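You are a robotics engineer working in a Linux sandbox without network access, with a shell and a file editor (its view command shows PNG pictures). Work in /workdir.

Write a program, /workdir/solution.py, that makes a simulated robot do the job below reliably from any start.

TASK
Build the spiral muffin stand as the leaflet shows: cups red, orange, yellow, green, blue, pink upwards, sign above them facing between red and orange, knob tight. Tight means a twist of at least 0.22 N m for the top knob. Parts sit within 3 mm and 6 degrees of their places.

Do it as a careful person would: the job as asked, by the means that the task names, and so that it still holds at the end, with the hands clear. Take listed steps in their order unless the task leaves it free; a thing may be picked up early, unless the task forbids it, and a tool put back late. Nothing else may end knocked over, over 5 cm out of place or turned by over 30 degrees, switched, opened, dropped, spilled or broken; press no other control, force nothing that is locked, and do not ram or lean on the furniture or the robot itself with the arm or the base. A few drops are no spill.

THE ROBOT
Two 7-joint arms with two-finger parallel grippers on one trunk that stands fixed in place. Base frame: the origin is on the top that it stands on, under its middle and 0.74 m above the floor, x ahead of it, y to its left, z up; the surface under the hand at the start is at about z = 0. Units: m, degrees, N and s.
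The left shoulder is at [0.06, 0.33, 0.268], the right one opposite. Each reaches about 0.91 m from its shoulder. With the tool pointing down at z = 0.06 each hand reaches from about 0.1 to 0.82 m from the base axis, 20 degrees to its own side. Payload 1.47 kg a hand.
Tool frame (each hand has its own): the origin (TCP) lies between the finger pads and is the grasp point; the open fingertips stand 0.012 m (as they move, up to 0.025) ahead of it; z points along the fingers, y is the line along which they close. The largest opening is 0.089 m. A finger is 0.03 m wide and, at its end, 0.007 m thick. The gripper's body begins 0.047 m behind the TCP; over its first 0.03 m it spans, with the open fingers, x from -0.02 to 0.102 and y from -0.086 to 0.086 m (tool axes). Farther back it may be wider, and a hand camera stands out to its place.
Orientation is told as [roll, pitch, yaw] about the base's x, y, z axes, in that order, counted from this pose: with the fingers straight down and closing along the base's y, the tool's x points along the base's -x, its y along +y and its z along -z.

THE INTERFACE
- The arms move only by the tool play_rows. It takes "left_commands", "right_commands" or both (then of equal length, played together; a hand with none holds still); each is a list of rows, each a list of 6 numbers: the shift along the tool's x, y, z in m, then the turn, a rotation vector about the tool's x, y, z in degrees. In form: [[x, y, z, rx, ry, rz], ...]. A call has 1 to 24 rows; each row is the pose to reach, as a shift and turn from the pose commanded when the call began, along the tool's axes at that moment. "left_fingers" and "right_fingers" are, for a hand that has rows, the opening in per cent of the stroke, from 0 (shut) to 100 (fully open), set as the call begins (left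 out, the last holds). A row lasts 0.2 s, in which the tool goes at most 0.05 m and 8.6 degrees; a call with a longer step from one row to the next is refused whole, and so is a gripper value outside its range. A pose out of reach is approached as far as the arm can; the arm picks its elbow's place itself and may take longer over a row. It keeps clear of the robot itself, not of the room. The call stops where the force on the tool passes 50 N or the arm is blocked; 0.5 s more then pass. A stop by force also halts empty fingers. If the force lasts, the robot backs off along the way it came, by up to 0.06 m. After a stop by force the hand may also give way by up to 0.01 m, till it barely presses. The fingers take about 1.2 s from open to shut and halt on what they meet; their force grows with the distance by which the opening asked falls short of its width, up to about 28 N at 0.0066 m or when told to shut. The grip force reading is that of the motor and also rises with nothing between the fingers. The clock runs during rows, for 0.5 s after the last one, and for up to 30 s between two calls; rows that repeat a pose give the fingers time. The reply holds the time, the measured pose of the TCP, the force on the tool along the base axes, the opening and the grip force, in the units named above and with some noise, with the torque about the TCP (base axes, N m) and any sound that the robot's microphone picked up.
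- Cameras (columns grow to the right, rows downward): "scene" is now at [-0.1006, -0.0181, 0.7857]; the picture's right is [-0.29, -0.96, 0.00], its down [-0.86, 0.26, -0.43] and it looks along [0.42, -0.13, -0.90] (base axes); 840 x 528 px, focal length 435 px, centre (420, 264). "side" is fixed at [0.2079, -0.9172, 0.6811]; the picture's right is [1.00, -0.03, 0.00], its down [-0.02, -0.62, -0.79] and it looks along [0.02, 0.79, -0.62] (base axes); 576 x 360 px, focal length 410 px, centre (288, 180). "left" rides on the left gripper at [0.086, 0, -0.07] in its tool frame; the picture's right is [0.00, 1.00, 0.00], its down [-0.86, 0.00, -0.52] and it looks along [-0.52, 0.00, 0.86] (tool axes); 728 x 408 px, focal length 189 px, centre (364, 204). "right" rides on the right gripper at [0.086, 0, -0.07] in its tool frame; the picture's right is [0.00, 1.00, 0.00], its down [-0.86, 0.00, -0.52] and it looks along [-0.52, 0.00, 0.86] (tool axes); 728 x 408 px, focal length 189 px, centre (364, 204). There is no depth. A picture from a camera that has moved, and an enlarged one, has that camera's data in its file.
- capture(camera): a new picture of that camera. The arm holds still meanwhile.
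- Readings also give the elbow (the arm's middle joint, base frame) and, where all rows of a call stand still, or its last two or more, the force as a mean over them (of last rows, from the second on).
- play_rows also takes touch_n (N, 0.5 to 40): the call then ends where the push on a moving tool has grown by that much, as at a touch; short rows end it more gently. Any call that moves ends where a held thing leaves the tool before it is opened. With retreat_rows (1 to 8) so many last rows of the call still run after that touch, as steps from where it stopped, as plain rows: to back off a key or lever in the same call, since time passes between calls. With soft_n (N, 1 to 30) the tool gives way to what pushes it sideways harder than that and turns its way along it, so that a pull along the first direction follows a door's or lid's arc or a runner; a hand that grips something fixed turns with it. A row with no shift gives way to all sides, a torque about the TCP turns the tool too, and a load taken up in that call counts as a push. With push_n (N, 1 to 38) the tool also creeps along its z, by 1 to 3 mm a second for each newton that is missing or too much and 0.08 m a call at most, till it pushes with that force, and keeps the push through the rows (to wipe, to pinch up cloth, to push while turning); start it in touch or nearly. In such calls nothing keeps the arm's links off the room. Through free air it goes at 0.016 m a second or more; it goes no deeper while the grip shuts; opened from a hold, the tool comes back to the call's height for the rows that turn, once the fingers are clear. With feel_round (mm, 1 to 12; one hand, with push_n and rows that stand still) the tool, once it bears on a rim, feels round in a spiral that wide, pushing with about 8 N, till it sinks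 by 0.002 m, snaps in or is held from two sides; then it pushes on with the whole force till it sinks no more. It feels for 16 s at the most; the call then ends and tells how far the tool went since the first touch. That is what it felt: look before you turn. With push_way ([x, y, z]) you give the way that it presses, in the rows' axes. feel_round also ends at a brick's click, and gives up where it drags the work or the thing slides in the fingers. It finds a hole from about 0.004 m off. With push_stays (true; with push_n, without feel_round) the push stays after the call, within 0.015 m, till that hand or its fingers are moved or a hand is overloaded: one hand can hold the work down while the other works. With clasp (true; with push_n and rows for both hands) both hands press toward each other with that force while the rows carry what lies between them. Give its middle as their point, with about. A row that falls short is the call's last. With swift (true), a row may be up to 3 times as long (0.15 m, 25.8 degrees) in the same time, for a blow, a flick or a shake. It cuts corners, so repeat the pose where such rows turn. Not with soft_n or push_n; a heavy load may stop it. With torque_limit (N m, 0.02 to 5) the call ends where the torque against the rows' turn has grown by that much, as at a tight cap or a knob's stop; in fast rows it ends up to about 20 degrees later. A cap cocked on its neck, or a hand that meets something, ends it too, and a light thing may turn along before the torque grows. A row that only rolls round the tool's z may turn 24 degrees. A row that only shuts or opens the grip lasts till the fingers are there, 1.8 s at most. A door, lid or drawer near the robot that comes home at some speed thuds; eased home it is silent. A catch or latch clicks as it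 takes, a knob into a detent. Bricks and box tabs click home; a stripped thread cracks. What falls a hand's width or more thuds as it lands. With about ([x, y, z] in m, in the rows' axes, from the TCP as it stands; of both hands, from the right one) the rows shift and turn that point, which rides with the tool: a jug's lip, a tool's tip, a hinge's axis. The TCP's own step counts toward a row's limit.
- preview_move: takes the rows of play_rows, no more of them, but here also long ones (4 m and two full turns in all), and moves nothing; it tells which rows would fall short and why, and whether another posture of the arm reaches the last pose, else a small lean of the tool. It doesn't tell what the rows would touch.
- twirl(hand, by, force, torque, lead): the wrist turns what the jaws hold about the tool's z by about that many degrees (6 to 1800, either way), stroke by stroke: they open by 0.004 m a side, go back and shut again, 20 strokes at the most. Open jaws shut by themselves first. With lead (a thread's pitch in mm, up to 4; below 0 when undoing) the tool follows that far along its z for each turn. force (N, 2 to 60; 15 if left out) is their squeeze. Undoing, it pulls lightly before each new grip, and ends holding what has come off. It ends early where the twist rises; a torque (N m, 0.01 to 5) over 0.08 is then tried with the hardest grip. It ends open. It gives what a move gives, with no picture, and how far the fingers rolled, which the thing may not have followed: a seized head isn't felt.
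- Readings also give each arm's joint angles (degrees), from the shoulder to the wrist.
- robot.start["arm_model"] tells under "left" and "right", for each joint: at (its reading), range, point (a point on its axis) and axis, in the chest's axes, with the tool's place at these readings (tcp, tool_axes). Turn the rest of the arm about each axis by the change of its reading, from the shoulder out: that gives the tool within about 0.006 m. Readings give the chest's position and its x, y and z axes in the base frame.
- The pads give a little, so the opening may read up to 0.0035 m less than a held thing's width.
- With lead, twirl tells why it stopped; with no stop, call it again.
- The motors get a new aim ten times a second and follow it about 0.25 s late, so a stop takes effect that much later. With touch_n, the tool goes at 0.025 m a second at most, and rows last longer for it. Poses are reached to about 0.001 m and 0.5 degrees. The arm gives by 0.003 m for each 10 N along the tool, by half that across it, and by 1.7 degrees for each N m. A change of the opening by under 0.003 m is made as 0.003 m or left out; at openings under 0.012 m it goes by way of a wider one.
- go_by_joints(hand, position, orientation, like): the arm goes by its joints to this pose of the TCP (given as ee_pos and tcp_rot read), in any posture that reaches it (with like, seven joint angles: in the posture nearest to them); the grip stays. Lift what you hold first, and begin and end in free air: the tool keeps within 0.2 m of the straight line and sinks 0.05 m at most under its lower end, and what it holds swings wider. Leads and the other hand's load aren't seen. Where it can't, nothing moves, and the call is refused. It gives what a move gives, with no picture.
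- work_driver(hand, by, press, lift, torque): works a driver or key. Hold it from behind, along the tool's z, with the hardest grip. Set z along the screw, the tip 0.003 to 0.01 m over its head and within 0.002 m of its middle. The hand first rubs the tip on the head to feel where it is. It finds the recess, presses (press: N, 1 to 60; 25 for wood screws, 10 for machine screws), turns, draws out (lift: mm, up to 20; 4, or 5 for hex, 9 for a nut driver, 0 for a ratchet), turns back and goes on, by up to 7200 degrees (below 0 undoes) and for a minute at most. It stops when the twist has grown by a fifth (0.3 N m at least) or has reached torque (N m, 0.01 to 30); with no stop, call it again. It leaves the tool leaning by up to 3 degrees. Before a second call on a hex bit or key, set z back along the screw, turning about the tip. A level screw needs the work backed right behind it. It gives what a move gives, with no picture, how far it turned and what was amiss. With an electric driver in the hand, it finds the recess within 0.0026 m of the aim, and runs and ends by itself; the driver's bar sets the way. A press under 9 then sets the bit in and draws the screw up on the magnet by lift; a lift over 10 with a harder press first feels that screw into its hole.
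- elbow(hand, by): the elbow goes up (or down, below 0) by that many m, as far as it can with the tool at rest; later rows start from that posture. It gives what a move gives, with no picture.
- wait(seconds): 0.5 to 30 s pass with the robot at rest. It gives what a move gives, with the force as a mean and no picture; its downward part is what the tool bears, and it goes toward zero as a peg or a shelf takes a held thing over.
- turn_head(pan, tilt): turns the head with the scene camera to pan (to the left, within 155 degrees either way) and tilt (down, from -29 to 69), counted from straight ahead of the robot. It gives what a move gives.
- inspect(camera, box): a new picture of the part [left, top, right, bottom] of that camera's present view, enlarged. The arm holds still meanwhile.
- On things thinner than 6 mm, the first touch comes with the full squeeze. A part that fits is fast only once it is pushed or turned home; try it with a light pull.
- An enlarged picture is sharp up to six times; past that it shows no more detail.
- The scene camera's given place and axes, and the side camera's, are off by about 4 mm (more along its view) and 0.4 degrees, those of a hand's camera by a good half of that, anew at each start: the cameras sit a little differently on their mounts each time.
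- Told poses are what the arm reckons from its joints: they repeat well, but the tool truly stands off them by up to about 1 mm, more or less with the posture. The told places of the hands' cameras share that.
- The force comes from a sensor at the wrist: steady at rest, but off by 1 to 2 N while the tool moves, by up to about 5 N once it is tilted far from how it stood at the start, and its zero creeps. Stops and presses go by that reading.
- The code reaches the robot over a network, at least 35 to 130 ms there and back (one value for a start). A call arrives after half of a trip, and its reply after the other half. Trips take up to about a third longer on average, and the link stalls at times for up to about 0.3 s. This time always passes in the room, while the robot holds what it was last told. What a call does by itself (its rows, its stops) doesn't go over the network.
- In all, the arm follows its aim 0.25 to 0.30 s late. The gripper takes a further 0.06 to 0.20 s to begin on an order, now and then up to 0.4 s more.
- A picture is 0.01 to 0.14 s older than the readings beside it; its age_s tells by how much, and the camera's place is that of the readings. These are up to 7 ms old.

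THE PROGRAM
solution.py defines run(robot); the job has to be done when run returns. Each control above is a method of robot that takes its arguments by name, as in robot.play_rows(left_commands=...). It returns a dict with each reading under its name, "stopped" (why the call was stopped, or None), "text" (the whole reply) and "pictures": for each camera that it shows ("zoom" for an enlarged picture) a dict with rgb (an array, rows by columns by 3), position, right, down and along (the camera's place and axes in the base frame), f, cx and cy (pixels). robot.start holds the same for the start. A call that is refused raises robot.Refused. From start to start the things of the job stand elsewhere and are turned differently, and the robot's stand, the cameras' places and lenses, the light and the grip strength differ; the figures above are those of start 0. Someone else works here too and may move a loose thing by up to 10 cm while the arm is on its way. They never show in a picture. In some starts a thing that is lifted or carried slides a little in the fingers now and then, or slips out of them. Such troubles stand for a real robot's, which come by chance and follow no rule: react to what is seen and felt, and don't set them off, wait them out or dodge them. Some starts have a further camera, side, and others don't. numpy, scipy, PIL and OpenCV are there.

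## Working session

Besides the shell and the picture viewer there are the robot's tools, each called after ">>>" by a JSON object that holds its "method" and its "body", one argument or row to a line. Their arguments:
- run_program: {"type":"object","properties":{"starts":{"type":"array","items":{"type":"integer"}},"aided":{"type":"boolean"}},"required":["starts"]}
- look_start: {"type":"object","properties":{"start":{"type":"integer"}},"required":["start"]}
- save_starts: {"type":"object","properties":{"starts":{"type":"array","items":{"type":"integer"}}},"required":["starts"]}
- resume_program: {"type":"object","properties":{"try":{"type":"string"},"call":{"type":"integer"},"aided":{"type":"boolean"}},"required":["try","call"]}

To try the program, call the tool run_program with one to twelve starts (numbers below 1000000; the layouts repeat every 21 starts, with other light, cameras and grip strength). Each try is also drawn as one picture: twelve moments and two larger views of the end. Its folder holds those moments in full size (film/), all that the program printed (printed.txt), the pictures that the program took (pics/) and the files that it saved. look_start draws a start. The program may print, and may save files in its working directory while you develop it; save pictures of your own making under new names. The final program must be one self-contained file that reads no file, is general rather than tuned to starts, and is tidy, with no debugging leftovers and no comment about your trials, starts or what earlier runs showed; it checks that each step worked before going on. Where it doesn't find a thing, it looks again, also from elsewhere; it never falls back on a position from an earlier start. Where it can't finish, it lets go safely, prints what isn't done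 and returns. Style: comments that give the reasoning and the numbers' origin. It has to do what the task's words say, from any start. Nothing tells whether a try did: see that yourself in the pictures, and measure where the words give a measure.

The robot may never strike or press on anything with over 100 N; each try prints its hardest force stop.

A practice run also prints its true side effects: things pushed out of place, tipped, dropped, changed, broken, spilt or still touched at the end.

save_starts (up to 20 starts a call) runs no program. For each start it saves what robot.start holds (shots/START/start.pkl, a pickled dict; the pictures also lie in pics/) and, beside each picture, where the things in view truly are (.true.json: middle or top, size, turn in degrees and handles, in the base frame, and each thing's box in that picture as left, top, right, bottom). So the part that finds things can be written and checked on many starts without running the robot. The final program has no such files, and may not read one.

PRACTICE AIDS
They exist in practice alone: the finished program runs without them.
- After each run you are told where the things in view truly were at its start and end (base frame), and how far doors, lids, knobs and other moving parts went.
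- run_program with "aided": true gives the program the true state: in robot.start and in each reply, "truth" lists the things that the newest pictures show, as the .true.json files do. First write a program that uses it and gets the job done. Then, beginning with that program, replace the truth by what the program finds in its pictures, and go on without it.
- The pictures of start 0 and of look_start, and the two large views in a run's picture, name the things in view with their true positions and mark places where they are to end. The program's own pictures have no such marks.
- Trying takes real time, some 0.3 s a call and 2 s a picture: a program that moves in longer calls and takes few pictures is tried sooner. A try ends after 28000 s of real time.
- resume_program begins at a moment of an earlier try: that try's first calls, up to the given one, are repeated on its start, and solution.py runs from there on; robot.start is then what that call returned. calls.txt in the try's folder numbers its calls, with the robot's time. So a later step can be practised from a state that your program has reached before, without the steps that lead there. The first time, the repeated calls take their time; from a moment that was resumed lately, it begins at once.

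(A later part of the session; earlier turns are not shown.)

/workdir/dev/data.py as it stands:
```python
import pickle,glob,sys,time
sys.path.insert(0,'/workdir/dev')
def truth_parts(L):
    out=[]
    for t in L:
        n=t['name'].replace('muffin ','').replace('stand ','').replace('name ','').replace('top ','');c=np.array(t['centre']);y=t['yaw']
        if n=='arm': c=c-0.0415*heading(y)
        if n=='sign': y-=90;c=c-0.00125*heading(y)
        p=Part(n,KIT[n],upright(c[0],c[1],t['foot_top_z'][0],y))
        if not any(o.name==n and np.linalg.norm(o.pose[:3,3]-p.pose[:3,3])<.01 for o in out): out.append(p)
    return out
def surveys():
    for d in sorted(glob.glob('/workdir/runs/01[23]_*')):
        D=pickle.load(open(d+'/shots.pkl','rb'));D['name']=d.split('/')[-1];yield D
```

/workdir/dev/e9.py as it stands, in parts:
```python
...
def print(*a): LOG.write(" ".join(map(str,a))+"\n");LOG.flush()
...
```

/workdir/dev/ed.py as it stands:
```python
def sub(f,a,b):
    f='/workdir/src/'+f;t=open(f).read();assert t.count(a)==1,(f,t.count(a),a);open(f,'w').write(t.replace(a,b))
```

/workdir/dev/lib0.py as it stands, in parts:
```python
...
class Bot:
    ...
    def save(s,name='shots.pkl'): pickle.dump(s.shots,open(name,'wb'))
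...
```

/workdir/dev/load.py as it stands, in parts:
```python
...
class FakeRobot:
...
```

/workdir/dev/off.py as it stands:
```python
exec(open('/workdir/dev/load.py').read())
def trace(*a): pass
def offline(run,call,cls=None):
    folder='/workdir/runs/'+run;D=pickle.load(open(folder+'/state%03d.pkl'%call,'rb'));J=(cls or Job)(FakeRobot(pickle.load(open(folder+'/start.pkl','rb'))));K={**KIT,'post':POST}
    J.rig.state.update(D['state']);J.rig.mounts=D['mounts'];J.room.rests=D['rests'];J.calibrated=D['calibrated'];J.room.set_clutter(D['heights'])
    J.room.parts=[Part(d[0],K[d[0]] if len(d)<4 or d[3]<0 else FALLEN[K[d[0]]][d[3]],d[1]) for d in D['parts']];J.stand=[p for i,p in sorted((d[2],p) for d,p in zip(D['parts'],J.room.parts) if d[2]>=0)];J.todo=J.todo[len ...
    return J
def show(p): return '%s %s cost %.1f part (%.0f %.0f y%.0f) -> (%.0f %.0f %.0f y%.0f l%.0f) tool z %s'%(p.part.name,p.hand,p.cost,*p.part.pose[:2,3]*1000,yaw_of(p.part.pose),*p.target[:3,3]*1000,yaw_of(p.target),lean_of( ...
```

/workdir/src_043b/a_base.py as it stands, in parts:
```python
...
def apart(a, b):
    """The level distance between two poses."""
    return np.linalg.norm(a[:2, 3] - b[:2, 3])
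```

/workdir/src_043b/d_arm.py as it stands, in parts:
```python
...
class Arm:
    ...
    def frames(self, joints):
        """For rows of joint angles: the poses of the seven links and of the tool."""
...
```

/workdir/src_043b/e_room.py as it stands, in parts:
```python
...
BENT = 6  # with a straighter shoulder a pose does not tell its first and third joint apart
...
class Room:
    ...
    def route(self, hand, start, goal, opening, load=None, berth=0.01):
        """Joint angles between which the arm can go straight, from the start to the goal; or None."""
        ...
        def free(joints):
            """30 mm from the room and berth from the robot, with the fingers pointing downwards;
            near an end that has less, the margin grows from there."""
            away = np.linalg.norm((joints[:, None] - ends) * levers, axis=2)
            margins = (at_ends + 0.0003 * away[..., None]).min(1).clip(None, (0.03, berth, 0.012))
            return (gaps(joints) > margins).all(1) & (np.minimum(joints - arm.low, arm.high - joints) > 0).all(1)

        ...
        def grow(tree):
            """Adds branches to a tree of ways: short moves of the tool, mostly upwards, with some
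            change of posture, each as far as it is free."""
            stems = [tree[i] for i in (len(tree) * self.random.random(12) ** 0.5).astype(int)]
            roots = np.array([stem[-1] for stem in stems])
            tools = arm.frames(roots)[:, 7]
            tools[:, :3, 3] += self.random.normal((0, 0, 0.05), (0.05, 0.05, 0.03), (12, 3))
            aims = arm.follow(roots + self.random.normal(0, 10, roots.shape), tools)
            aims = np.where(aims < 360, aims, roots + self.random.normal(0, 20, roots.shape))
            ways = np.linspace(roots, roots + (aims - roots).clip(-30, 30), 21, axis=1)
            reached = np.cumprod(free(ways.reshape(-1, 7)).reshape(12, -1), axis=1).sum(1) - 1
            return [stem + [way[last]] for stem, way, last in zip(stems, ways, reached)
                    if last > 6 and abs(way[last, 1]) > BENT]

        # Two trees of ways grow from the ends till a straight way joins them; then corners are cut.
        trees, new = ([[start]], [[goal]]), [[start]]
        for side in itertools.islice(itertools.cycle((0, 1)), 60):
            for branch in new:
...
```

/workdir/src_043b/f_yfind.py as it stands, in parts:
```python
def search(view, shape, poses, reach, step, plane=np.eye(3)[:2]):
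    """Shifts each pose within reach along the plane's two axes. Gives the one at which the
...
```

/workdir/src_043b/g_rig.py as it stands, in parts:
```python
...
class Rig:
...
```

```bash
cd /workdir && cat src/h_eyes.py
```

```text
# ---------------------------------------------------------------------------------------------
# Getting about and looking: one arm moves at a time, while the other rests out of the way.
# ---------------------------------------------------------------------------------------------
class Scout:
    def __init__(self, robot):
        self.rig = Rig(robot)
        self.room = Room(self.rig)
        self.stand = []  # the foot, its post, and what has been put on it
        self.todo = list(range(len(STEPS)))
        self.calibrated = set()  # the hands that have measured the stand where it now stands
        self.upset = set()  # the names of parts that may have fallen over
        self.refuted = []  # parts that did not lie as they were seen from afar
        self.wide_views = []
        self.watched = None  # the arms' joint angles at the last look at the stand

    def look(self, camera, points=None, margin=0.0, blockers=()):
        """A picture that knows what the robot and these parts hide."""
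        view = self.rig.photo(camera, points, margin)
        balls = [self.room.trunk]
        for hand in HANDS:
            links, own = self.room.body(hand, self.rig.joints(hand))
            balls += [links] if hand == camera else [links, own]
        balls = np.concatenate(balls)
        view.balls = balls[gap_to(view.pose[:3, 3], balls) > 0.02]
        view.blockers = [(part.kind.shape, part.pose) for part in blockers]
        if camera in HANDS:
            view.tool = self.rig.tool(camera)
            view.blockers.append((hand_shape(self.rig.opening(camera)), view.tool))
        return view

    def move_stand(self, pose):
        change = pose @ inverse(self.stand[0].pose)
        for part in self.stand:
            part.pose = change @ part.pose

    def find_stand(self, view):
        """Looks for the stand within 0.125 m of its place: it may be moved by 0.1 m, and the head's
        camera is good to about 12 mm. The stand scores 0.4 to 0.6. Any long straight edge, such as an
        arm's outline, could pass for the post, so the foot's rim has to be there too."""
        foot, unhindered, view = self.stand[0], copy.copy(view), copy.copy(view)
        unhindered.balls, unhindered.blockers, view.balls = view.balls[:0], [], view.balls + (0, 0, 0, 0, 0, 0.006)
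        shape = Group(self.stand, foot.pose)
        here = search(view, shape, [foot.pose], 0.012, 0.002)[0]
        pose = search(unhindered, shape, [foot.pose], 0.125, 0.003)[1]
        there, pose = search(view, shape, [pose], 0.004, 0.002)
        rim = search(view, FOOT.shape, [pose], 0.004, 0.002)[0]
        shown = len(view.edges(shape, pose)[0]) / max(len(unhindered.edges(shape, pose)[0]), 1)
        trace_watch(view, shape, foot.pose, pose, here, there, shown, rim)
        if there > max(0.33, here + 0.15) and rim > 0.3 and shown > 0.4 and apart(pose, foot.pose) > 0.012:
            self.move_stand(pose)
            self.calibrated.clear()
            raise Trouble("the stand has been moved")

    def watch_stand(self):
        """The stand is the one tall thing that someone may move, so the head looks for it before
        and after each swing of an arm."""
        joints = np.r_[self.rig.joints("left"), self.rig.joints("right")]
        if self.watched is None or np.abs(joints - self.watched).max() > 1:
            self.watched = joints
            self.find_stand(self.look("scene"))

    def travel(self, hand, joints, load=None):
        self.watch_stand()
        self.rest(OTHER[hand])
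        self.follow_route(hand, joints, load)
        self.watch_stand()

    def follow_route(self, hand, joints, load=None):
        """Where the robot refuses a swing, or takes up another posture than was asked, the way is
        planned anew from there with a wider berth. At the goal any posture will do."""
        rig, berth, goal = self.rig, 0.01, self.rig.arms[hand].frames(joints)[0, 7]
        for _ in range(6):
            route = self.room.now().route(hand, rig.joints(hand), joints, rig.opening(hand), load, berth)
            trace("route", hand, None if route is None else route.round().astype(int).tolist())
            if route is not None:
                if all(rig.swing(hand, *ends) for ends in zip(route, route[1:])) or alike(rig.tool(hand), goal, 0.005):
                    return
                berth += 0.005
        raise NoWay(f"the {hand} arm found no free way")

    def rest(self, hand):
        if not alike(self.rig.tool(hand), self.rig.arms[hand].frames(self.room.rests[hand])[0, 7], 0.02):
            self.follow_route(hand, self.room.rests[hand])

    def choose_rests(self, shunned=None):
        """Each arm rests folded upright, swivelled as far as it can from the middle and the stand,
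        or with its shoulder as far as it can from the shunned part."""
        self.room.rests = dict(self.room.rests)
        for hand, arm in self.rig.arms.items():
            joints = np.array([(swivel, -20, 0, 55, 0, 145, 0) for swivel in np.arange(-150.0, 151, 15)])
            frames = arm.frames(joints)
            balls = arm.balls(frames)[:, arm.links > 0, :2]
            off_stand = np.linalg.norm(balls - self.stand[0].pose[:2, 3], axis=2)
            space = np.minimum(off_stand, np.abs(balls[..., 1]) + 0.1).min(1)
            if shunned:
                space = 0.3 * space + np.linalg.norm(balls - shunned.pose[:2, 3], axis=2).min(1)
            clear = np.minimum(self.room.hand_gaps(hand, frames[:, 7], STROKE, None)[0],
                               self.room.link_gaps(hand, joints, STROKE)[0])
            sector = np.cumsum(clear < 0.03)  # it can't swivel past something that is in its way
            space += sector == sector[np.abs(joints[:, 0] - self.rig.joints(hand)[0]).argmin()]
            space += 100 * clear.clip(None, 0.03) - np.abs(joints[:, 0]) / 10000
            self.room.rests[hand] = joints[space.argmax()]

    def place_camera(self, hand, eyes, axes):
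        """Brings the hand's camera to whichever of these places, each with its tool axes, is easiest."""
        tools = np.array([pose_of(eye - turned @ EYE, turned) for eye, turned in zip(eyes, axes)])
        costs, entries = self.room.visits(hand, tools, 0.0, self.rig.opening(hand))
        costs += np.abs(entries - self.rig.joints(hand)).sum(1) / 1000
        for best in np.argsort(costs)[:min(3, np.isfinite(costs).sum())]:
            with contextlib.suppress(NoWay):
                self.travel(hand, entries[best])
                return True
        return False

    def first_look(self):
        """Finds the foot and all that is tall before the arms swing anywhere. The hands start above
        the post's height; they go higher still and tip their cameras towards the far side. While
        something is missing, the head and the hands turn to either side and look again."""
        rig, (pan, tilt), names = self.rig, self.rig.state["head pan, tilt"], ["foot", "red tin", "green tin"]
        for aside in (0, 25, -25):
            for hand in HANDS:
                x, y, z = rig.tool(hand)[:3, 3]
                rig.glide(hand, pose_of((min(x, 0.36), y, max(z, 0.42)), tool_axes(aside, -20)))
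            if aside:
                rig.call("turn_head", pan=pan + aside, tilt=tilt)
            self.wide_views += [self.look(camera) for camera in (*HANDS, "scene")]
            found = take_stock(self.wide_views, names)
            if len(found) == len(names):
                break
        if aside:
            rig.call("turn_head", pan=pan, tilt=tilt)
        for foot in (part for part in found if part.kind is FOOT):
            self.stand = [foot, Part("post", POST, foot.pose)]
        if not self.stand:
            raise Trouble("the foot is not to be seen")
        self.room.parts = found + self.stand[1:]
        self.room.set_clutter(map_clutter(self.wide_views, found))

    def calibrate(self, hand):
        """Looks at the post from three sides, from above and from close by. Only the right mount of
        the camera makes the views agree: the near tip tells its shift, and the far foot its turn."""
        foot, far, near = self.stand[0], [], []
        towards = np.degrees(np.arctan2(*(foot.pose[:2, 3] - self.rig.arms[hand].shoulder[:2])[::-1]))
        # The hand's tilt, the camera's distance and height, and the height and radius of what it shows.
        shots = (far, 0, 0.09, 0.39, 0.17, 0.085), (near, 30, 0.11, 0.34, 0.22, 0.03)
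        for side in (-100, 0, 100):
            ways = towards + side + np.array([0, -15, 15, -30, 30, -45, 45])
            for views, tilt, back, up, height, radius in shots:
                axes = [tool_axes(way, tilt) for way in ways]
                if self.place_camera(hand, foot.pose[:3, 3] - back * heading(ways) + up * UP, axes):
                    if not far + near:  # an arm may have hidden it from the head
                        self.find_stand(self.look(hand))
                    views.append(self.look(hand, foot.pose[:3, 3] + height * UP, radius))
        if len(far) < 2:
            raise Trouble(f"the {hand} camera can't get round the post")
        pose, stand, upper = foot.pose, Group(self.stand, foot.pose), Group(self.stand[1:], foot.pose)
        mount_play = np.array([0.002, 0.002, 0.003, 0.2, 0.2, 0.2])  # as the robot's data tell
        for views, shape, reach in ((far, FOOT.shape, 0.012), (far, stand, 0.003),
                                    (far + near, stand, 0.003), (far + near, stand, 0.0015)):
            pose, change = refine(views, shape, pose, on_table(POST, 0.01, 5), reach, mount_play)
            for view in far + near:
                view.pose = view.pose @ nudge(change)
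            if shape is FOOT.shape:  # the round foot does not tell how the post's flats stand
                pose = max((pose @ upright(0, 0, 0, angle) for angle in range(-30, 30, 3)),
                           key=lambda trial: sum(search(view, upper, [trial], 0.003, 0.0007)[0] for view in far + near))
        supports = [support(view, stand, pose) for view in views]
        trace("calibrate", hand, pose, np.array(supports), change_of(inverse(far[0].told) @ far[0].pose))
        trace_fit("calibrate", views, stand, pose)
        if np.median(supports) < 0.5:
            raise Trouble("the views of the post do not agree")
        self.rig.mounts[hand] = change_of(inverse(far[0].told) @ far[0].pose)
        self.move_stand(pose)
        self.calibrated.add(hand)

    def survey(self, names):
        """Finds the named parts from half a metre up: over both halves of the table, which lie between
        the tins, and from further places for as long as one is missing. It may then have fallen over."""
        tins = [part for part in self.room.parts if part.kind is TIN]
        middle = np.mean([tin.pose[1, 3] for tin in tins]) if len(tins) == 2 else 0.0
        places = [(0.27, 0.22), (0.27, -0.22), (0.1, -0.45), (0.1, 0.45), (0.1, 0.15), (0.1, -0.15),
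                  (0.45, -0.2), (0.45, 0.2), (0.3, 0.5), (0.3, -0.5)]
        axes = [tool_axes(yaw, -15) for yaw in (0, 20, -20, 160, 180, 200)]
        views, found, mapping = [], [], len(self.stand) == 2
        for count in range(len(places)):
            # A missing part is likeliest to be near where it was last seen.
            lost = [part.pose[:2, 3] - (0, middle) for part in self.room.parts
                    if part.name in names and part not in self.stand
                    and all(other.name != part.name or apart(other.pose, part.pose) > 0.02 for other in found)]
            if lost and count >= 2:
                places.sort(key=lambda place: np.linalg.norm(np.subtract(lost, place), axis=1).min())
            x, y = places.pop(0)
            eye = np.array([x, middle + y, 0.52])
            hand = HANDS[int((y if count < 2 else eye[1]) < 0)]
            if hand not in self.calibrated:
                self.calibrate(hand)
            if self.place_camera(hand, [eye] * len(axes), axes):
                views.append(self.look(hand, eye * (1, 1, 0), 0.29, self.stand[1:]))
                if mapping and count < 2:
                    self.wide_views.append(self.look(hand))
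            if count:
                found = take_stock(views, names, self.upset, self.refuted)
                if len(found) == len(names):
                    break
        else:
            self.upset |= {name for name in names if names.count(name) > sum(part.name == name for part in found)}
            found = take_stock(views, names, self.upset, self.refuted)
        self.room.parts = tins + self.stand + found
        trace_stock(found, names, views)
        if mapping:
            self.room.set_clutter(map_clutter(self.wide_views, self.room.parts))
```

```bash
cd /workdir && python - <<'E'
import glob,re,numpy as np
n=0;tot=0
for f in sorted(glob.glob('runs/0[34]*/log.txt')):
    c=f.replace('log.txt','calls.txt')
    try: tot+=open(c).read().count('go_by_joints')
    except: pass
    L=open(f).read().split('\n')
    for i,l in enumerate(L):
        m=re.search(r'swing off (\w+) \[(.*?)\] \[(.*?)\]',l)
        if m:
            a,b=(np.array(m.group(k).split(),float) for k in (2,3))
            if np.abs(a-b).max()>25:
                n+=1;print(f[5:18],l.strip()[:120]); 
                pr=[x for x in L[:i] if 'route' in x][-1]; print('      ',pr.strip()[:200])
print(n,tot)
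import pickle
s=pickle.load(open('runs/043_start190/start.pkl','rb'));print(s['arm_model']['left']['range'])
E
```

```text
030_start0/lo 148.9 #123    swing off right [88 -81 -33 141 -26 80 -40] [61 -66 -27 142 -2 73 -64]
       141.5 #119 route right [[-102, -17, 40, 83, 51, 122, -117], [88, -81, -33, 141, -26, 80, -40]]
030_start0/lo 297.4 #229    swing off right [-83 73 154 140 -63 69 59] [-29 -41 22 118 -125 -63 143]
       285.3 #224 route right [[8, -12, -48, 82, -37, 81, -34], [-83, 73, 154, 140, -63, 69, 59], [-72, 90, 95, 139, -72, 36, 62]]
031_start0/lo 157.2 #138    swing off right [88 -81 -33 141 -26 80 -40] [60 -66 -27 142 -2 73 -64]
       150.3 #134 route right [[-102, -17, 40, 83, 51, 122, -117], [88, -81, -33, 141, -26, 80, -40]]
031_start0/lo 561.0 #468    swing off right [-12 87 -111 81 59 62 -104] [-8 68 -93 84 29 49 -91]
       559.9 #467 route right [[-10, 69, -94, 71, 28, 59, -88], [-12, 87, -111, 81, 59, 62, -104]]
031_start0/lo 569.4 #474    swing off right [97 -62 -54 97 -91 70 100] [70 -30 -64 100 -50 37 89]
       561.0 #470 route right [[-8, 68, -93, 84, 29, 49, -91], [97, -62, -54, 97, -91, 70, 100]]
035_start4/lo 612.4 #354    swing off left [12 -72 -7 126 -4 111 -13] [-40 -68 -0 125 14 115 -54]
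       606.6 #351 route left [[16, 46, 35, 85, 2, 81, -133], [12, -72, -7, 126, -4, 111, -13], [-4, -68, -4, 131, 3, 103, -25]]
036_start11/l 220.7 #133    swing off left [4 -86 37 71 86 109 57] [24 -55 79 75 36 78 70]
       178.7 #126 route left [[-86, -20, -2, 55, -1, 145, 2], [-11, -35, -38, 66, -5, 110, 36], [10, -90, 16, 59, 107, 121, 43], [-12, -77, 102, 110, 24, 72, 97]]
038_start36/l 689.0 #457    swing off right [-88 -54 2 57 15 141 10] [-55 -49 22 58 -6 139 41]
       681.2 #453 route right [[31, 34, -14, 95, -19, 72, 3], [-88, -54, 2, 57, 15, 141, 10], [-90, -20, 0, 55, 0, 145, 0]]
038_start37/l 383.6 #250    swing off left [-84 -53 1 57 13 141 12] [-121 -46 -25 51 37 154 -23]
       380.8 #249 route left [[-86, -20, -2, 55, -1, 145, 2], [-84, -53, 1, 57, 13, 141, 12], [-51, 9, 37, 114, 27, 81, 50], [-35, 35, 21, 97, 20, 73, 47]]
039_start26/l 1028.0 #768    swing off left [31 -59 5 69 5 105 -5] [63 -52 22 68 -27 110 17]
       1020.9 #764 route left [[45, 40, 0, 83, -18, 69, -52], [31, -59, 5, 69, 5, 105, -5], [0, -20, 0, 55, 0, 145, 0]]
039_start60/l 231.0 #141    swing off left [22 -67 12 113 10 118 14] [79 -58 6 114 -9 117 58]
       225.7 #138 route left [[40, 17, 47, 125, -24, 62, -16], [31, 7, 57, 121, -15, 72, -22], [22, -67, 12, 113, 10, 118, 14], [15, -66, 6, 131, 6, 100, 0]]
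039_start60/l 359.3 #200    swing off left [8 -62 14 114 14 112 3] [37 -58 9 115 2 108 24]
       354.6 #197 route left [[40, 16, 46, 125, -24, 62, -16], [32, -10, 50, 134, -4, 67, -36], [8, -62, 14, 114, 14, 112, 3], [15, -66, 6, 131, 6, 100, 0]]
039_start60/l 491.7 #260    swing off left [16 -66 16 95 18 133 19] [86 -47 16 98 -4 125 75]
       485.6 #256 route left [[22, 28, 68, 124, -37, 68, -6], [19, 15, 73, 122, -23, 72, -13], [16, -66, 16, 95, 18, 133, 19], [15, -66, 6, 131, 6, 100, 0]]
040_start60/l 1089.7 #835    swing off right [51 -51 -6 27 41 130 -29] [-103 37 -100 26 -47 132 -3]
       1083.2 #831 route right [[1, -20, 0, 55, 0, 145, 0], [51, -51, -6, 27, 41, 130, -29], [23, 33, 44, 90, -24, 67, 42], [8, 31, 44, 110, -28, 50, 37]]
040_start70/l 361.0 #223    swing off left [-10 -61 -2 104 -5 123 5] [-139 -58 -0 97 24 146 -100]
       352.0 #219 route left [[3, 25, 68, 129, -44, 83, -12], [-10, -61, -2, 104, -5, 123, 5], [-18, -67, -2, 131, -2, 101, 0]]
040_start75/l 463.0 #302    swing off right [36 37 34 78 -14 102 -14] [64 50 -2 67 -22 91 -42]
       461.7 #301 route right [[74, 52, -15, 68, -23, 80, -56], [-1, 22, 83, 88, -5, 124, 28], [9, 29, 80, 87, -8, 120, 35]]
040_start75/l 834.2 #570    swing off right [20 -65 14 58 -40 148 36] [-89 -11 -71 56 48 154 -70]
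       828.8 #567 route right [[15, -20, 0, 55, 0, 145, 0], [20, -65, 14, 58, -40, 148, 36], [28, 40, 37, 88, 1, 40, 128], [41, 56, 27, 70, 2, 37, 127]]
041_start48/l 436.2 #293    swing off right [43 37 15 74 30 76 69] [48 46 4 82 48 35 94]
       435.4 #292 route right [[48, 46, 4, 82, 48, 35, 94], [39, 28, 26, 66, 13, 118, 44]]
043_start190/ 738.7 #484    swing off left [-17 -79 -7 120 -8 124 -5] [159 -65 6 114 10 146 -171]
       728.2 #480 route left [[4, 32, 20, 101, 15, 78, 37], [-17, -79, -7, 120, -8, 124, -5], [-18, -64, -9, 130, -7, 98, -5]]
19 11622
[[-175.0, 175.0], [-116.0, 118.0], [-175.0, 175.0], [-3.0, 181.0], [-175.0, 175.0], [-95.0, 178.0], [-175.0, 175.0]]
```

```bash
cd /workdir && sed -n 1,130p src/e_room.py
```

```text
# ---------------------------------------------------------------------------------------------
# The room: the robot keeps clear of itself only, so every move is checked here first.
# ---------------------------------------------------------------------------------------------
FAR = 0.04  # wider gaps are all the same to the planner
CELL, CORNER, CELLS = 0.01, np.array([-0.4, -1.2, 0.0]), (140, 240, 46)  # the map of clutter
BENT = 6  # with a straighter shoulder a pose does not tell its first and third joint apart
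TALLEST = 0.35  # the leaflet, 0.3 m high, is the tallest thing on the table


def gap_to(points, solids):
    """Distance to solids: upright cylinders (middle, radius, half height), padded by a sixth number."""
    offset = points - solids[..., :3]
    side = np.hypot(offset[..., 0], offset[..., 1]) - solids[..., 3]
    rise = np.abs(offset[..., 2]) - solids[..., 4]
    return np.hypot(side.clip(0), rise.clip(0)) + np.maximum(side, rise).clip(None, 0) - solids[..., 5]


def as_solids(centres, radii):
    """Balls as solids: points that are padded by their radius."""
    return np.concatenate([centres, np.broadcast_to(np.c_[0 * radii, 0 * radii, radii], centres.shape)], -1)


def least_gap(centres, radii, solids):
    """For each row of balls, the least gap to the solids (one set for all rows, or one each)."""
    solids = np.broadcast_to(solids, (len(centres),) + solids.shape[-2:])
    middle = centres.mean(1, keepdims=True)
    spread = (np.linalg.norm(centres - middle, axis=2) + radii).max(1, keepdims=True)
    rows, near = np.nonzero(gap_to(middle, solids) < spread + FAR)
    gaps = np.full(len(centres), FAR)
    for at in range(0, len(rows), 4000):
        row, solid = rows[at:at + 4000], near[at:at + 4000]
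        np.minimum.at(gaps, row, (gap_to(centres[row], solids[row, solid, None]) - radii).min(1))
    return gaps


def carry(poses, points):
    """Points (one set, or one for each pose) carried by each of the poses."""
    return points @ poses[:, :3, :3].transpose(0, 2, 1) + poses[:, None, :3, 3]


def backed(tools, back):
    """Tool poses shifted level and square to the fingers' closing line, by back towards the camera's side."""
    tools = tools.copy()
    tools[..., :2, 3] += back * unit(tools[..., :2, 0])
    return tools


# The trunk as pictures show it: the mast, the head, the pedestal and the plate on it.
TRUNK = np.r_[balls_along((0, 0, 120), (-170, 0, 750), 30), balls_along((-180, 0, 790), (-110, 0, 790), 60)]
TRUNK = np.r_[as_solids(TRUNK[:, :3], TRUNK[:, 3]), [(0, 0, 0.05, 0.052, 0.05, 0)],
              [(x, 0, 0.105, 0.03, 0.018, 0) for x in np.linspace(-0.08, 0.055, 8)]]
SHY = np.array([0, 0, 0, 0, 0, 0.018])  # the robot halts a hand 20 to 27 mm from a column or the other arm


class Room:
    def __init__(self, rig):
        self.rig, self.arms = rig, rig.arms
        self.parts = []  # all that is known to stand on the table or on the stand
        self.rests = {hand: rig.joints(hand) for hand in HANDS}  # each arm's posture while the other moves
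        self.barred = {hand: [] for hand in HANDS}  # tool poses that the robot turned out not to reach
        self.random = np.random.default_rng(0)
        plinths = [(*arm.shoulder[:2], 0.006, 0.063, 0.006, 0) for arm in self.arms.values()]
        sockets = [(arm.shoulder[0] - 0.065, arm.shoulder[1], 0.03, 0.03, 0.03, 0) for arm in self.arms.values()]
        self.trunk = np.r_[TRUNK, plinths, sockets]
        self.set_clutter(np.zeros(CELLS[:2]))

    def now(self):
        """The room with the arms where they stand, in place of where they rest."""
        room = copy.copy(self)
        room.rests = {hand: self.rig.joints(hand) for hand in HANDS}
        return room

    def set_clutter(self, heights):
        """Takes the heights of all that is no part of the job: tins, leaflet, walls."""
        self.heights = heights
        free = (np.arange(CELLS[2]) + 0.5) * CELL > heights[..., None]
        self.clutter = np.ones(CELLS) if free.all() else (ndimage.distance_transform_edt(free) - 0.5) * CELL

    def clutter_gap(self, centres, radii):
        cells = np.moveaxis((centres - CORNER) / CELL - 0.5, -1, 0)
        return (ndimage.map_coordinates(self.clutter, cells, order=1, mode="nearest") - radii).min(-1)

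    def solids(self, spared=()):
        return np.concatenate([np.empty((0, 6))] + [part.solids() for part in self.parts if part not in spared])

    def body(self, hand, joints):
        """That arm's links and its open hand, as solids."""
        arm, balls = self.arms[hand], hand_balls(STROKE)
        frames = arm.frames(joints)
        return as_solids(arm.balls(frames)[0], arm.radii), as_solids(apply(frames[0, 7], balls[:, :3]), balls[:, 3])

    def others(self, hand):
        """The robot without that arm. Aloft, where the arms only swing, the robot keeps 12 mm further off."""
        solids = np.r_[self.trunk, np.concatenate(self.body(OTHER[hand], self.rests[OTHER[hand]])) + SHY]
        solids[solids[:, 2] > 0.38, 5] += 0.012
        return solids

    def hand_gaps(self, hand, tools, opening, load, spared=(), rise=0.0):
        """Gaps of the hand and its load (points in the tool frame) to the room and to the rest of
        the robot, on the whole way straight up by rise."""
        sweep = np.array([0, 0, -rise / 2, 0, rise / 2, 0])
        solids, others = self.solids(spared) + sweep, self.others(hand) + sweep
        balls = hand_balls(opening)
        centres, radii = carry(tools, balls[:, :3]), balls[:, 3]
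        room = np.minimum(least_gap(centres, radii, solids), self.clutter_gap(centres, radii))
        if load is not None:
            # A part may pass closer than the hand may: the kit leaves it little more room itself.
            points, column = carry(tools, load), np.r_[self.arms[hand].shoulder[:2], 0.15, 0.047, 0.16, 0]
            gap = least_gap(points, 0.0, np.r_[solids, others, [column + sweep]])
            room = np.minimum(room, np.minimum(gap, self.clutter_gap(points, 0.0)) + 0.005)
        return room, least_gap(centres, radii, others)

    def link_gaps(self, hand, joints, opening, load=None):
        """Gaps of the arm's links to the room and to the robot, the arm's own hand included."""
        arm, solids, others = self.arms[hand], self.solids(), self.others(hand)
        frames = arm.frames(joints)
        centres = arm.balls(frames)
        swings = (arm.links > 0) | (arm.centres[:, 1] != 0)  # all but the column
        links = as_solids(centres, arm.radii)
        own = links + SHY * (~swings | (arm.links < 2) & (np.abs(arm.centres[:, 1]) > 0.05))[:, None]
        room = np.minimum(self.clutter_gap(centres[:, swings], arm.radii[swings]),
                          (centres[:, swings, 2] - arm.radii[swings]).min(1))
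        robot = np.full(len(frames), FAR)
        for numbers, behind in (((0,), -1), ((1,), -1), ((2, 3), 0), ((4, 5), 1)):
            group = swings & np.isin(arm.links, numbers)
            balls = centres[:, group], arm.radii[group]
            gap = least_gap(*balls, solids)
            if numbers == (0,):  # the shoulder keeps to one circle, so 12 mm are as good as 30 elsewhere
```

```bash
cd /workdir && cat > dev/sw.py <<'E'
exec(open('/workdir/dev/load.py').read())
import glob,re
s=pickle.load(open('runs/043_start190/start.pkl','rb'));rig=Rig(FakeRobot(s))
def feat(h,j):
    a=rig.arms[h];F=a.frames(j)[0];sh=a.shoulder
    return np.r_[[np.linalg.norm(F[k,:2,3]-sh[:2]) for k in (5,6,7)],F[7,:3,3],F[3,:3,3],F[7,2,2]]
bad=[];allv=[]
for f in sorted(glob.glob('runs/03[5-9]*/log.txt')+glob.glob('runs/04*/log.txt')):
    L=open(f).read().split('\n')
    for i,l in enumerate(L):
        m=re.search(r'swing off (\w+) \[(.*?)\] \[(.*?)\]',l)
        if m:
            a,b=(np.array(m.group(k).split(),float) for k in (2,3))
            if np.abs(a-b).max()>20: print(f[5:16],m.group(1),a,b,feat(m.group(1),a).round(2),round(rig.arms[m.group(1)].apart(a,b),2))
        m=re.search(r'route (\w+) (\[\[.*\]\])',l)
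        if m:
            for j in eval(m.group(2))[1:]: allv.append(np.r_[feat(m.group(1),np.array(j,float)),j,m.group(1)=='left'])
A=np.array(allv);print(len(A));np.save('/tmp/vias.npy',A)
for k in range(3): print(np.histogram(A[:,k],[0,.03,.06,.09,.12,.15,.2,.3,1])[0])
E
python dev/sw.py
```

```text
035_start4/ left [ 12. -72.  -7. 126.  -4. 111. -13.] [-40. -68.  -0. 125.  14. 115. -54.] [ 0.06  0.08  0.11  0.17  0.35  0.45 -0.2   0.39  0.41 -0.97] 0.24
036_start11 left [  4. -86.  37.  71.  86. 109.  57.] [ 24. -55.  79.  75.  36.  78.  70.] [ 0.5   0.57  0.61 -0.42 -0.05  0.42 -0.23  0.32  0.33 -0.81] 0.18
038_start36 right [-88. -54.   2.  57.  15. 141.  10.] [-55. -49.  22.  58.  -6. 139.  41.] [ 0.27  0.16  0.09  0.12 -0.26  0.67  0.05 -0.12  0.48 -0.81] 0.14
038_start37 left [-84. -53.   1.  57.  13. 141.  12.] [-121.  -46.  -25.   51.   37.  154.  -23.] [ 0.26  0.15  0.08  0.11  0.27  0.67  0.04  0.13  0.49 -0.82] 0.16
039_start26 left [ 31. -59.   5.  69.   5. 105.  -5.] [ 63. -52.  22.  68. -27. 110.  17.] [ 0.24  0.13  0.06  0.04  0.27  0.78 -0.13  0.44  0.46 -0.43] 0.14
039_start52 right [ 34. -75.  20. 123.   7. 124.  65.] [ 59. -67.  18. 123.   2. 122.  87.] [ 0.15  0.13  0.1   0.04 -0.23  0.43 -0.17 -0.47  0.39 -0.97] 0.13
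039_start60 left [ 22. -67.  12. 113.  10. 118.  14.] [ 79. -58.   6. 114.  -9. 117.  58.] [ 0.1   0.1   0.12  0.09  0.21  0.5  -0.18  0.41  0.43 -0.97] 0.25
039_start60 left [  8. -62.  14. 114.  14. 112.   3.] [ 37. -58.   9. 115.   2. 108.  24.] [ 0.1   0.14  0.17  0.15  0.19  0.49 -0.17  0.35  0.45 -0.97] 0.12
039_start60 left [ 16. -66.  16.  95.  18. 133.  19.] [ 86. -47.  16.  98.  -4. 125.  75.] [ 0.19  0.15  0.14 -0.    0.2   0.54 -0.18  0.38  0.43 -0.96] 0.29
040_start60 right [ 51. -51.  -6.  27.  41. 130. -29.] [-103.   37. -100.   26.  -47.  132.   -3.] [ 0.41  0.32  0.23 -0.16 -0.4   0.77 -0.06 -0.48  0.49 -0.31] 0.22
040_start70 left [ 49.   2. -15.  80.  -4.  85. -31.] [ 26.   2.   9.  81.  -5.  85. -30.] [ 0.39  0.49  0.52  0.5   0.05  0.46  0.11  0.29  0.56 -0.97] 0.04
040_start70 left [-10. -61.  -2. 104.  -5. 123.   5.] [-139.  -58.   -0.   97.   24.  146. -100.] [ 0.06  0.05  0.08  0.13  0.37  0.54 -0.17  0.29  0.46 -0.97] 0.45
040_start75 right [ 36.  37.  34.  78. -14. 102. -14.] [ 64.  50.  -2.  67. -22.  91. -42.] [ 0.55  0.56  0.49  0.3   0.09  0.18  0.21 -0.18  0.48 -0.85] 0.13
040_start75 right [ 20. -65.  14.  58. -40. 148.  36.] [-89. -11. -71.  56.  48. 154. -70.] [ 0.37  0.27  0.19 -0.09 -0.45  0.64 -0.17 -0.4   0.44 -0.7 ] 0.37
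041_start48 right [43. 37. 15. 74. 30. 76. 69.] [48. 46.  4. 82. 48. 35. 94.] [ 0.56  0.63  0.63  0.32  0.25  0.22  0.21 -0.17  0.47 -0.79] 0.15
041_start52 right [ 34. -75.  20. 123.   7. 124.  65.] [ 59. -67.  18. 124.   2. 121.  88.] [ 0.15  0.13  0.1   0.04 -0.23  0.43 -0.17 -0.47  0.39 -0.97] 0.13
041_start70 right [-27.  -2.   7.  63.  -2. 119.  42.] [ -5.  -2. -14.  63.  -3. 119.  43.] [ 0.3   0.38  0.38  0.41 -0.47  0.55  0.1  -0.34  0.56 -1.  ] 0.03
043_start19 left [-17. -79.  -7. 120.  -8. 124.  -5.] [ 159.  -65.    6.  114.   10.  146. -171.] [ 0.12  0.06  0.06  0.06  0.39  0.46 -0.21  0.25  0.38 -0.97] 0.55
5329
[  70  105  877   63  147  239 1109 2719]
[   4   13   16   91  144  964  806 3291]
[   7    4   28   63  127 1197  878 3025]
```

```bash
cd /workdir && cat > dev/sw2.py <<'E'
exec(open('/workdir/dev/off.py').read())
import glob,re,time,os
out=[]
for d in sorted(glob.glob('runs/043_start*'))[int(sys.argv[1])::2]:
    calls=sorted(int(f.split('state')[-1][:-4]) for f in glob.glob(d+'/state*.pkl'))
    if not calls: continue
    cur=None
    for l in open(d+'/log.txt'):
        m=re.search(r'#(\d+) route (\w+) (\[\[.*\]\])',l)
        if not m: continue
        R=np.array(eval(m.group(3)),float);c=int(m.group(1));h=m.group(2)
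        if len(R)<3 : continue
        k=[x for x in calls if x<=c]
        if not k: continue
        if cur!=k[-1]: J=offline(d[5:],k[-1]);cur=k[-1]
        t=time.time();n=0
        for n in range(1,4):
            r=J.room.route(h,R[0],R[-1],0.06)
            if r is not None: break
        a=J.rig.arms[h]
        off=None if r is None or len(r)<3 else np.linalg.norm(a.frames(r[1:-1])[:,7,:2,3]-a.shoulder[:2],axis=1).min()
        out.append((r is not None,n,time.time()-t,-1 if off is None else off))
A=np.array(out,float);print(len(A),'found',A[:,0].sum(),'first',(A[:,1]==1).sum(),'time',A[:,2].sum().round(),'near axis',((A[:,3]>0)&(A[:,3]<.2)).sum())
E
(python dev/sw2.py 0 & python dev/sw2.py 1; wait)
python - <<'E'
exec(open('/workdir/dev/ed.py').read())
sub('e_room.py','''            reached = np.cumprod(free(ways.reshape(-1, 7)).reshape(12, -1), axis=1).sum(1) - 1
            return [stem + [way[last]] for stem, way, last in zip(stems, ways, reached)
                    if last > 6 and abs(way[last, 1]) > BENT]
''','''            reached = np.cumprod(free(ways.reshape(-1, 7)).reshape(12, -1), axis=1).sum(1) - 1
            tips = ways[np.arange(12), reached]
            # With the hand nearly over its shoulder the whole arm could swivel round, so no way ends there.
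            aside = np.linalg.norm(arm.frames(tips)[:, 7, :2, 3] - arm.shoulder[:2], axis=1)
            usable = (reached > 6) & (np.abs(tips[:, 1]) > BENT) & (aside > 0.18)
            return [stem + [tip] for stem, tip in itertools.compress(zip(stems, tips), usable)]
''')
E
(python dev/sw2.py 0 & python dev/sw2.py 1; wait)
```

```text
75 found 75.0 first 75 time 12.0 near axis 21
110 found 110.0 first 110 time 22.0 near axis 20
75 found 75.0 first 75 time 12.0 near axis 13
110 found 110.0 first 110 time 22.0 near axis 10
```

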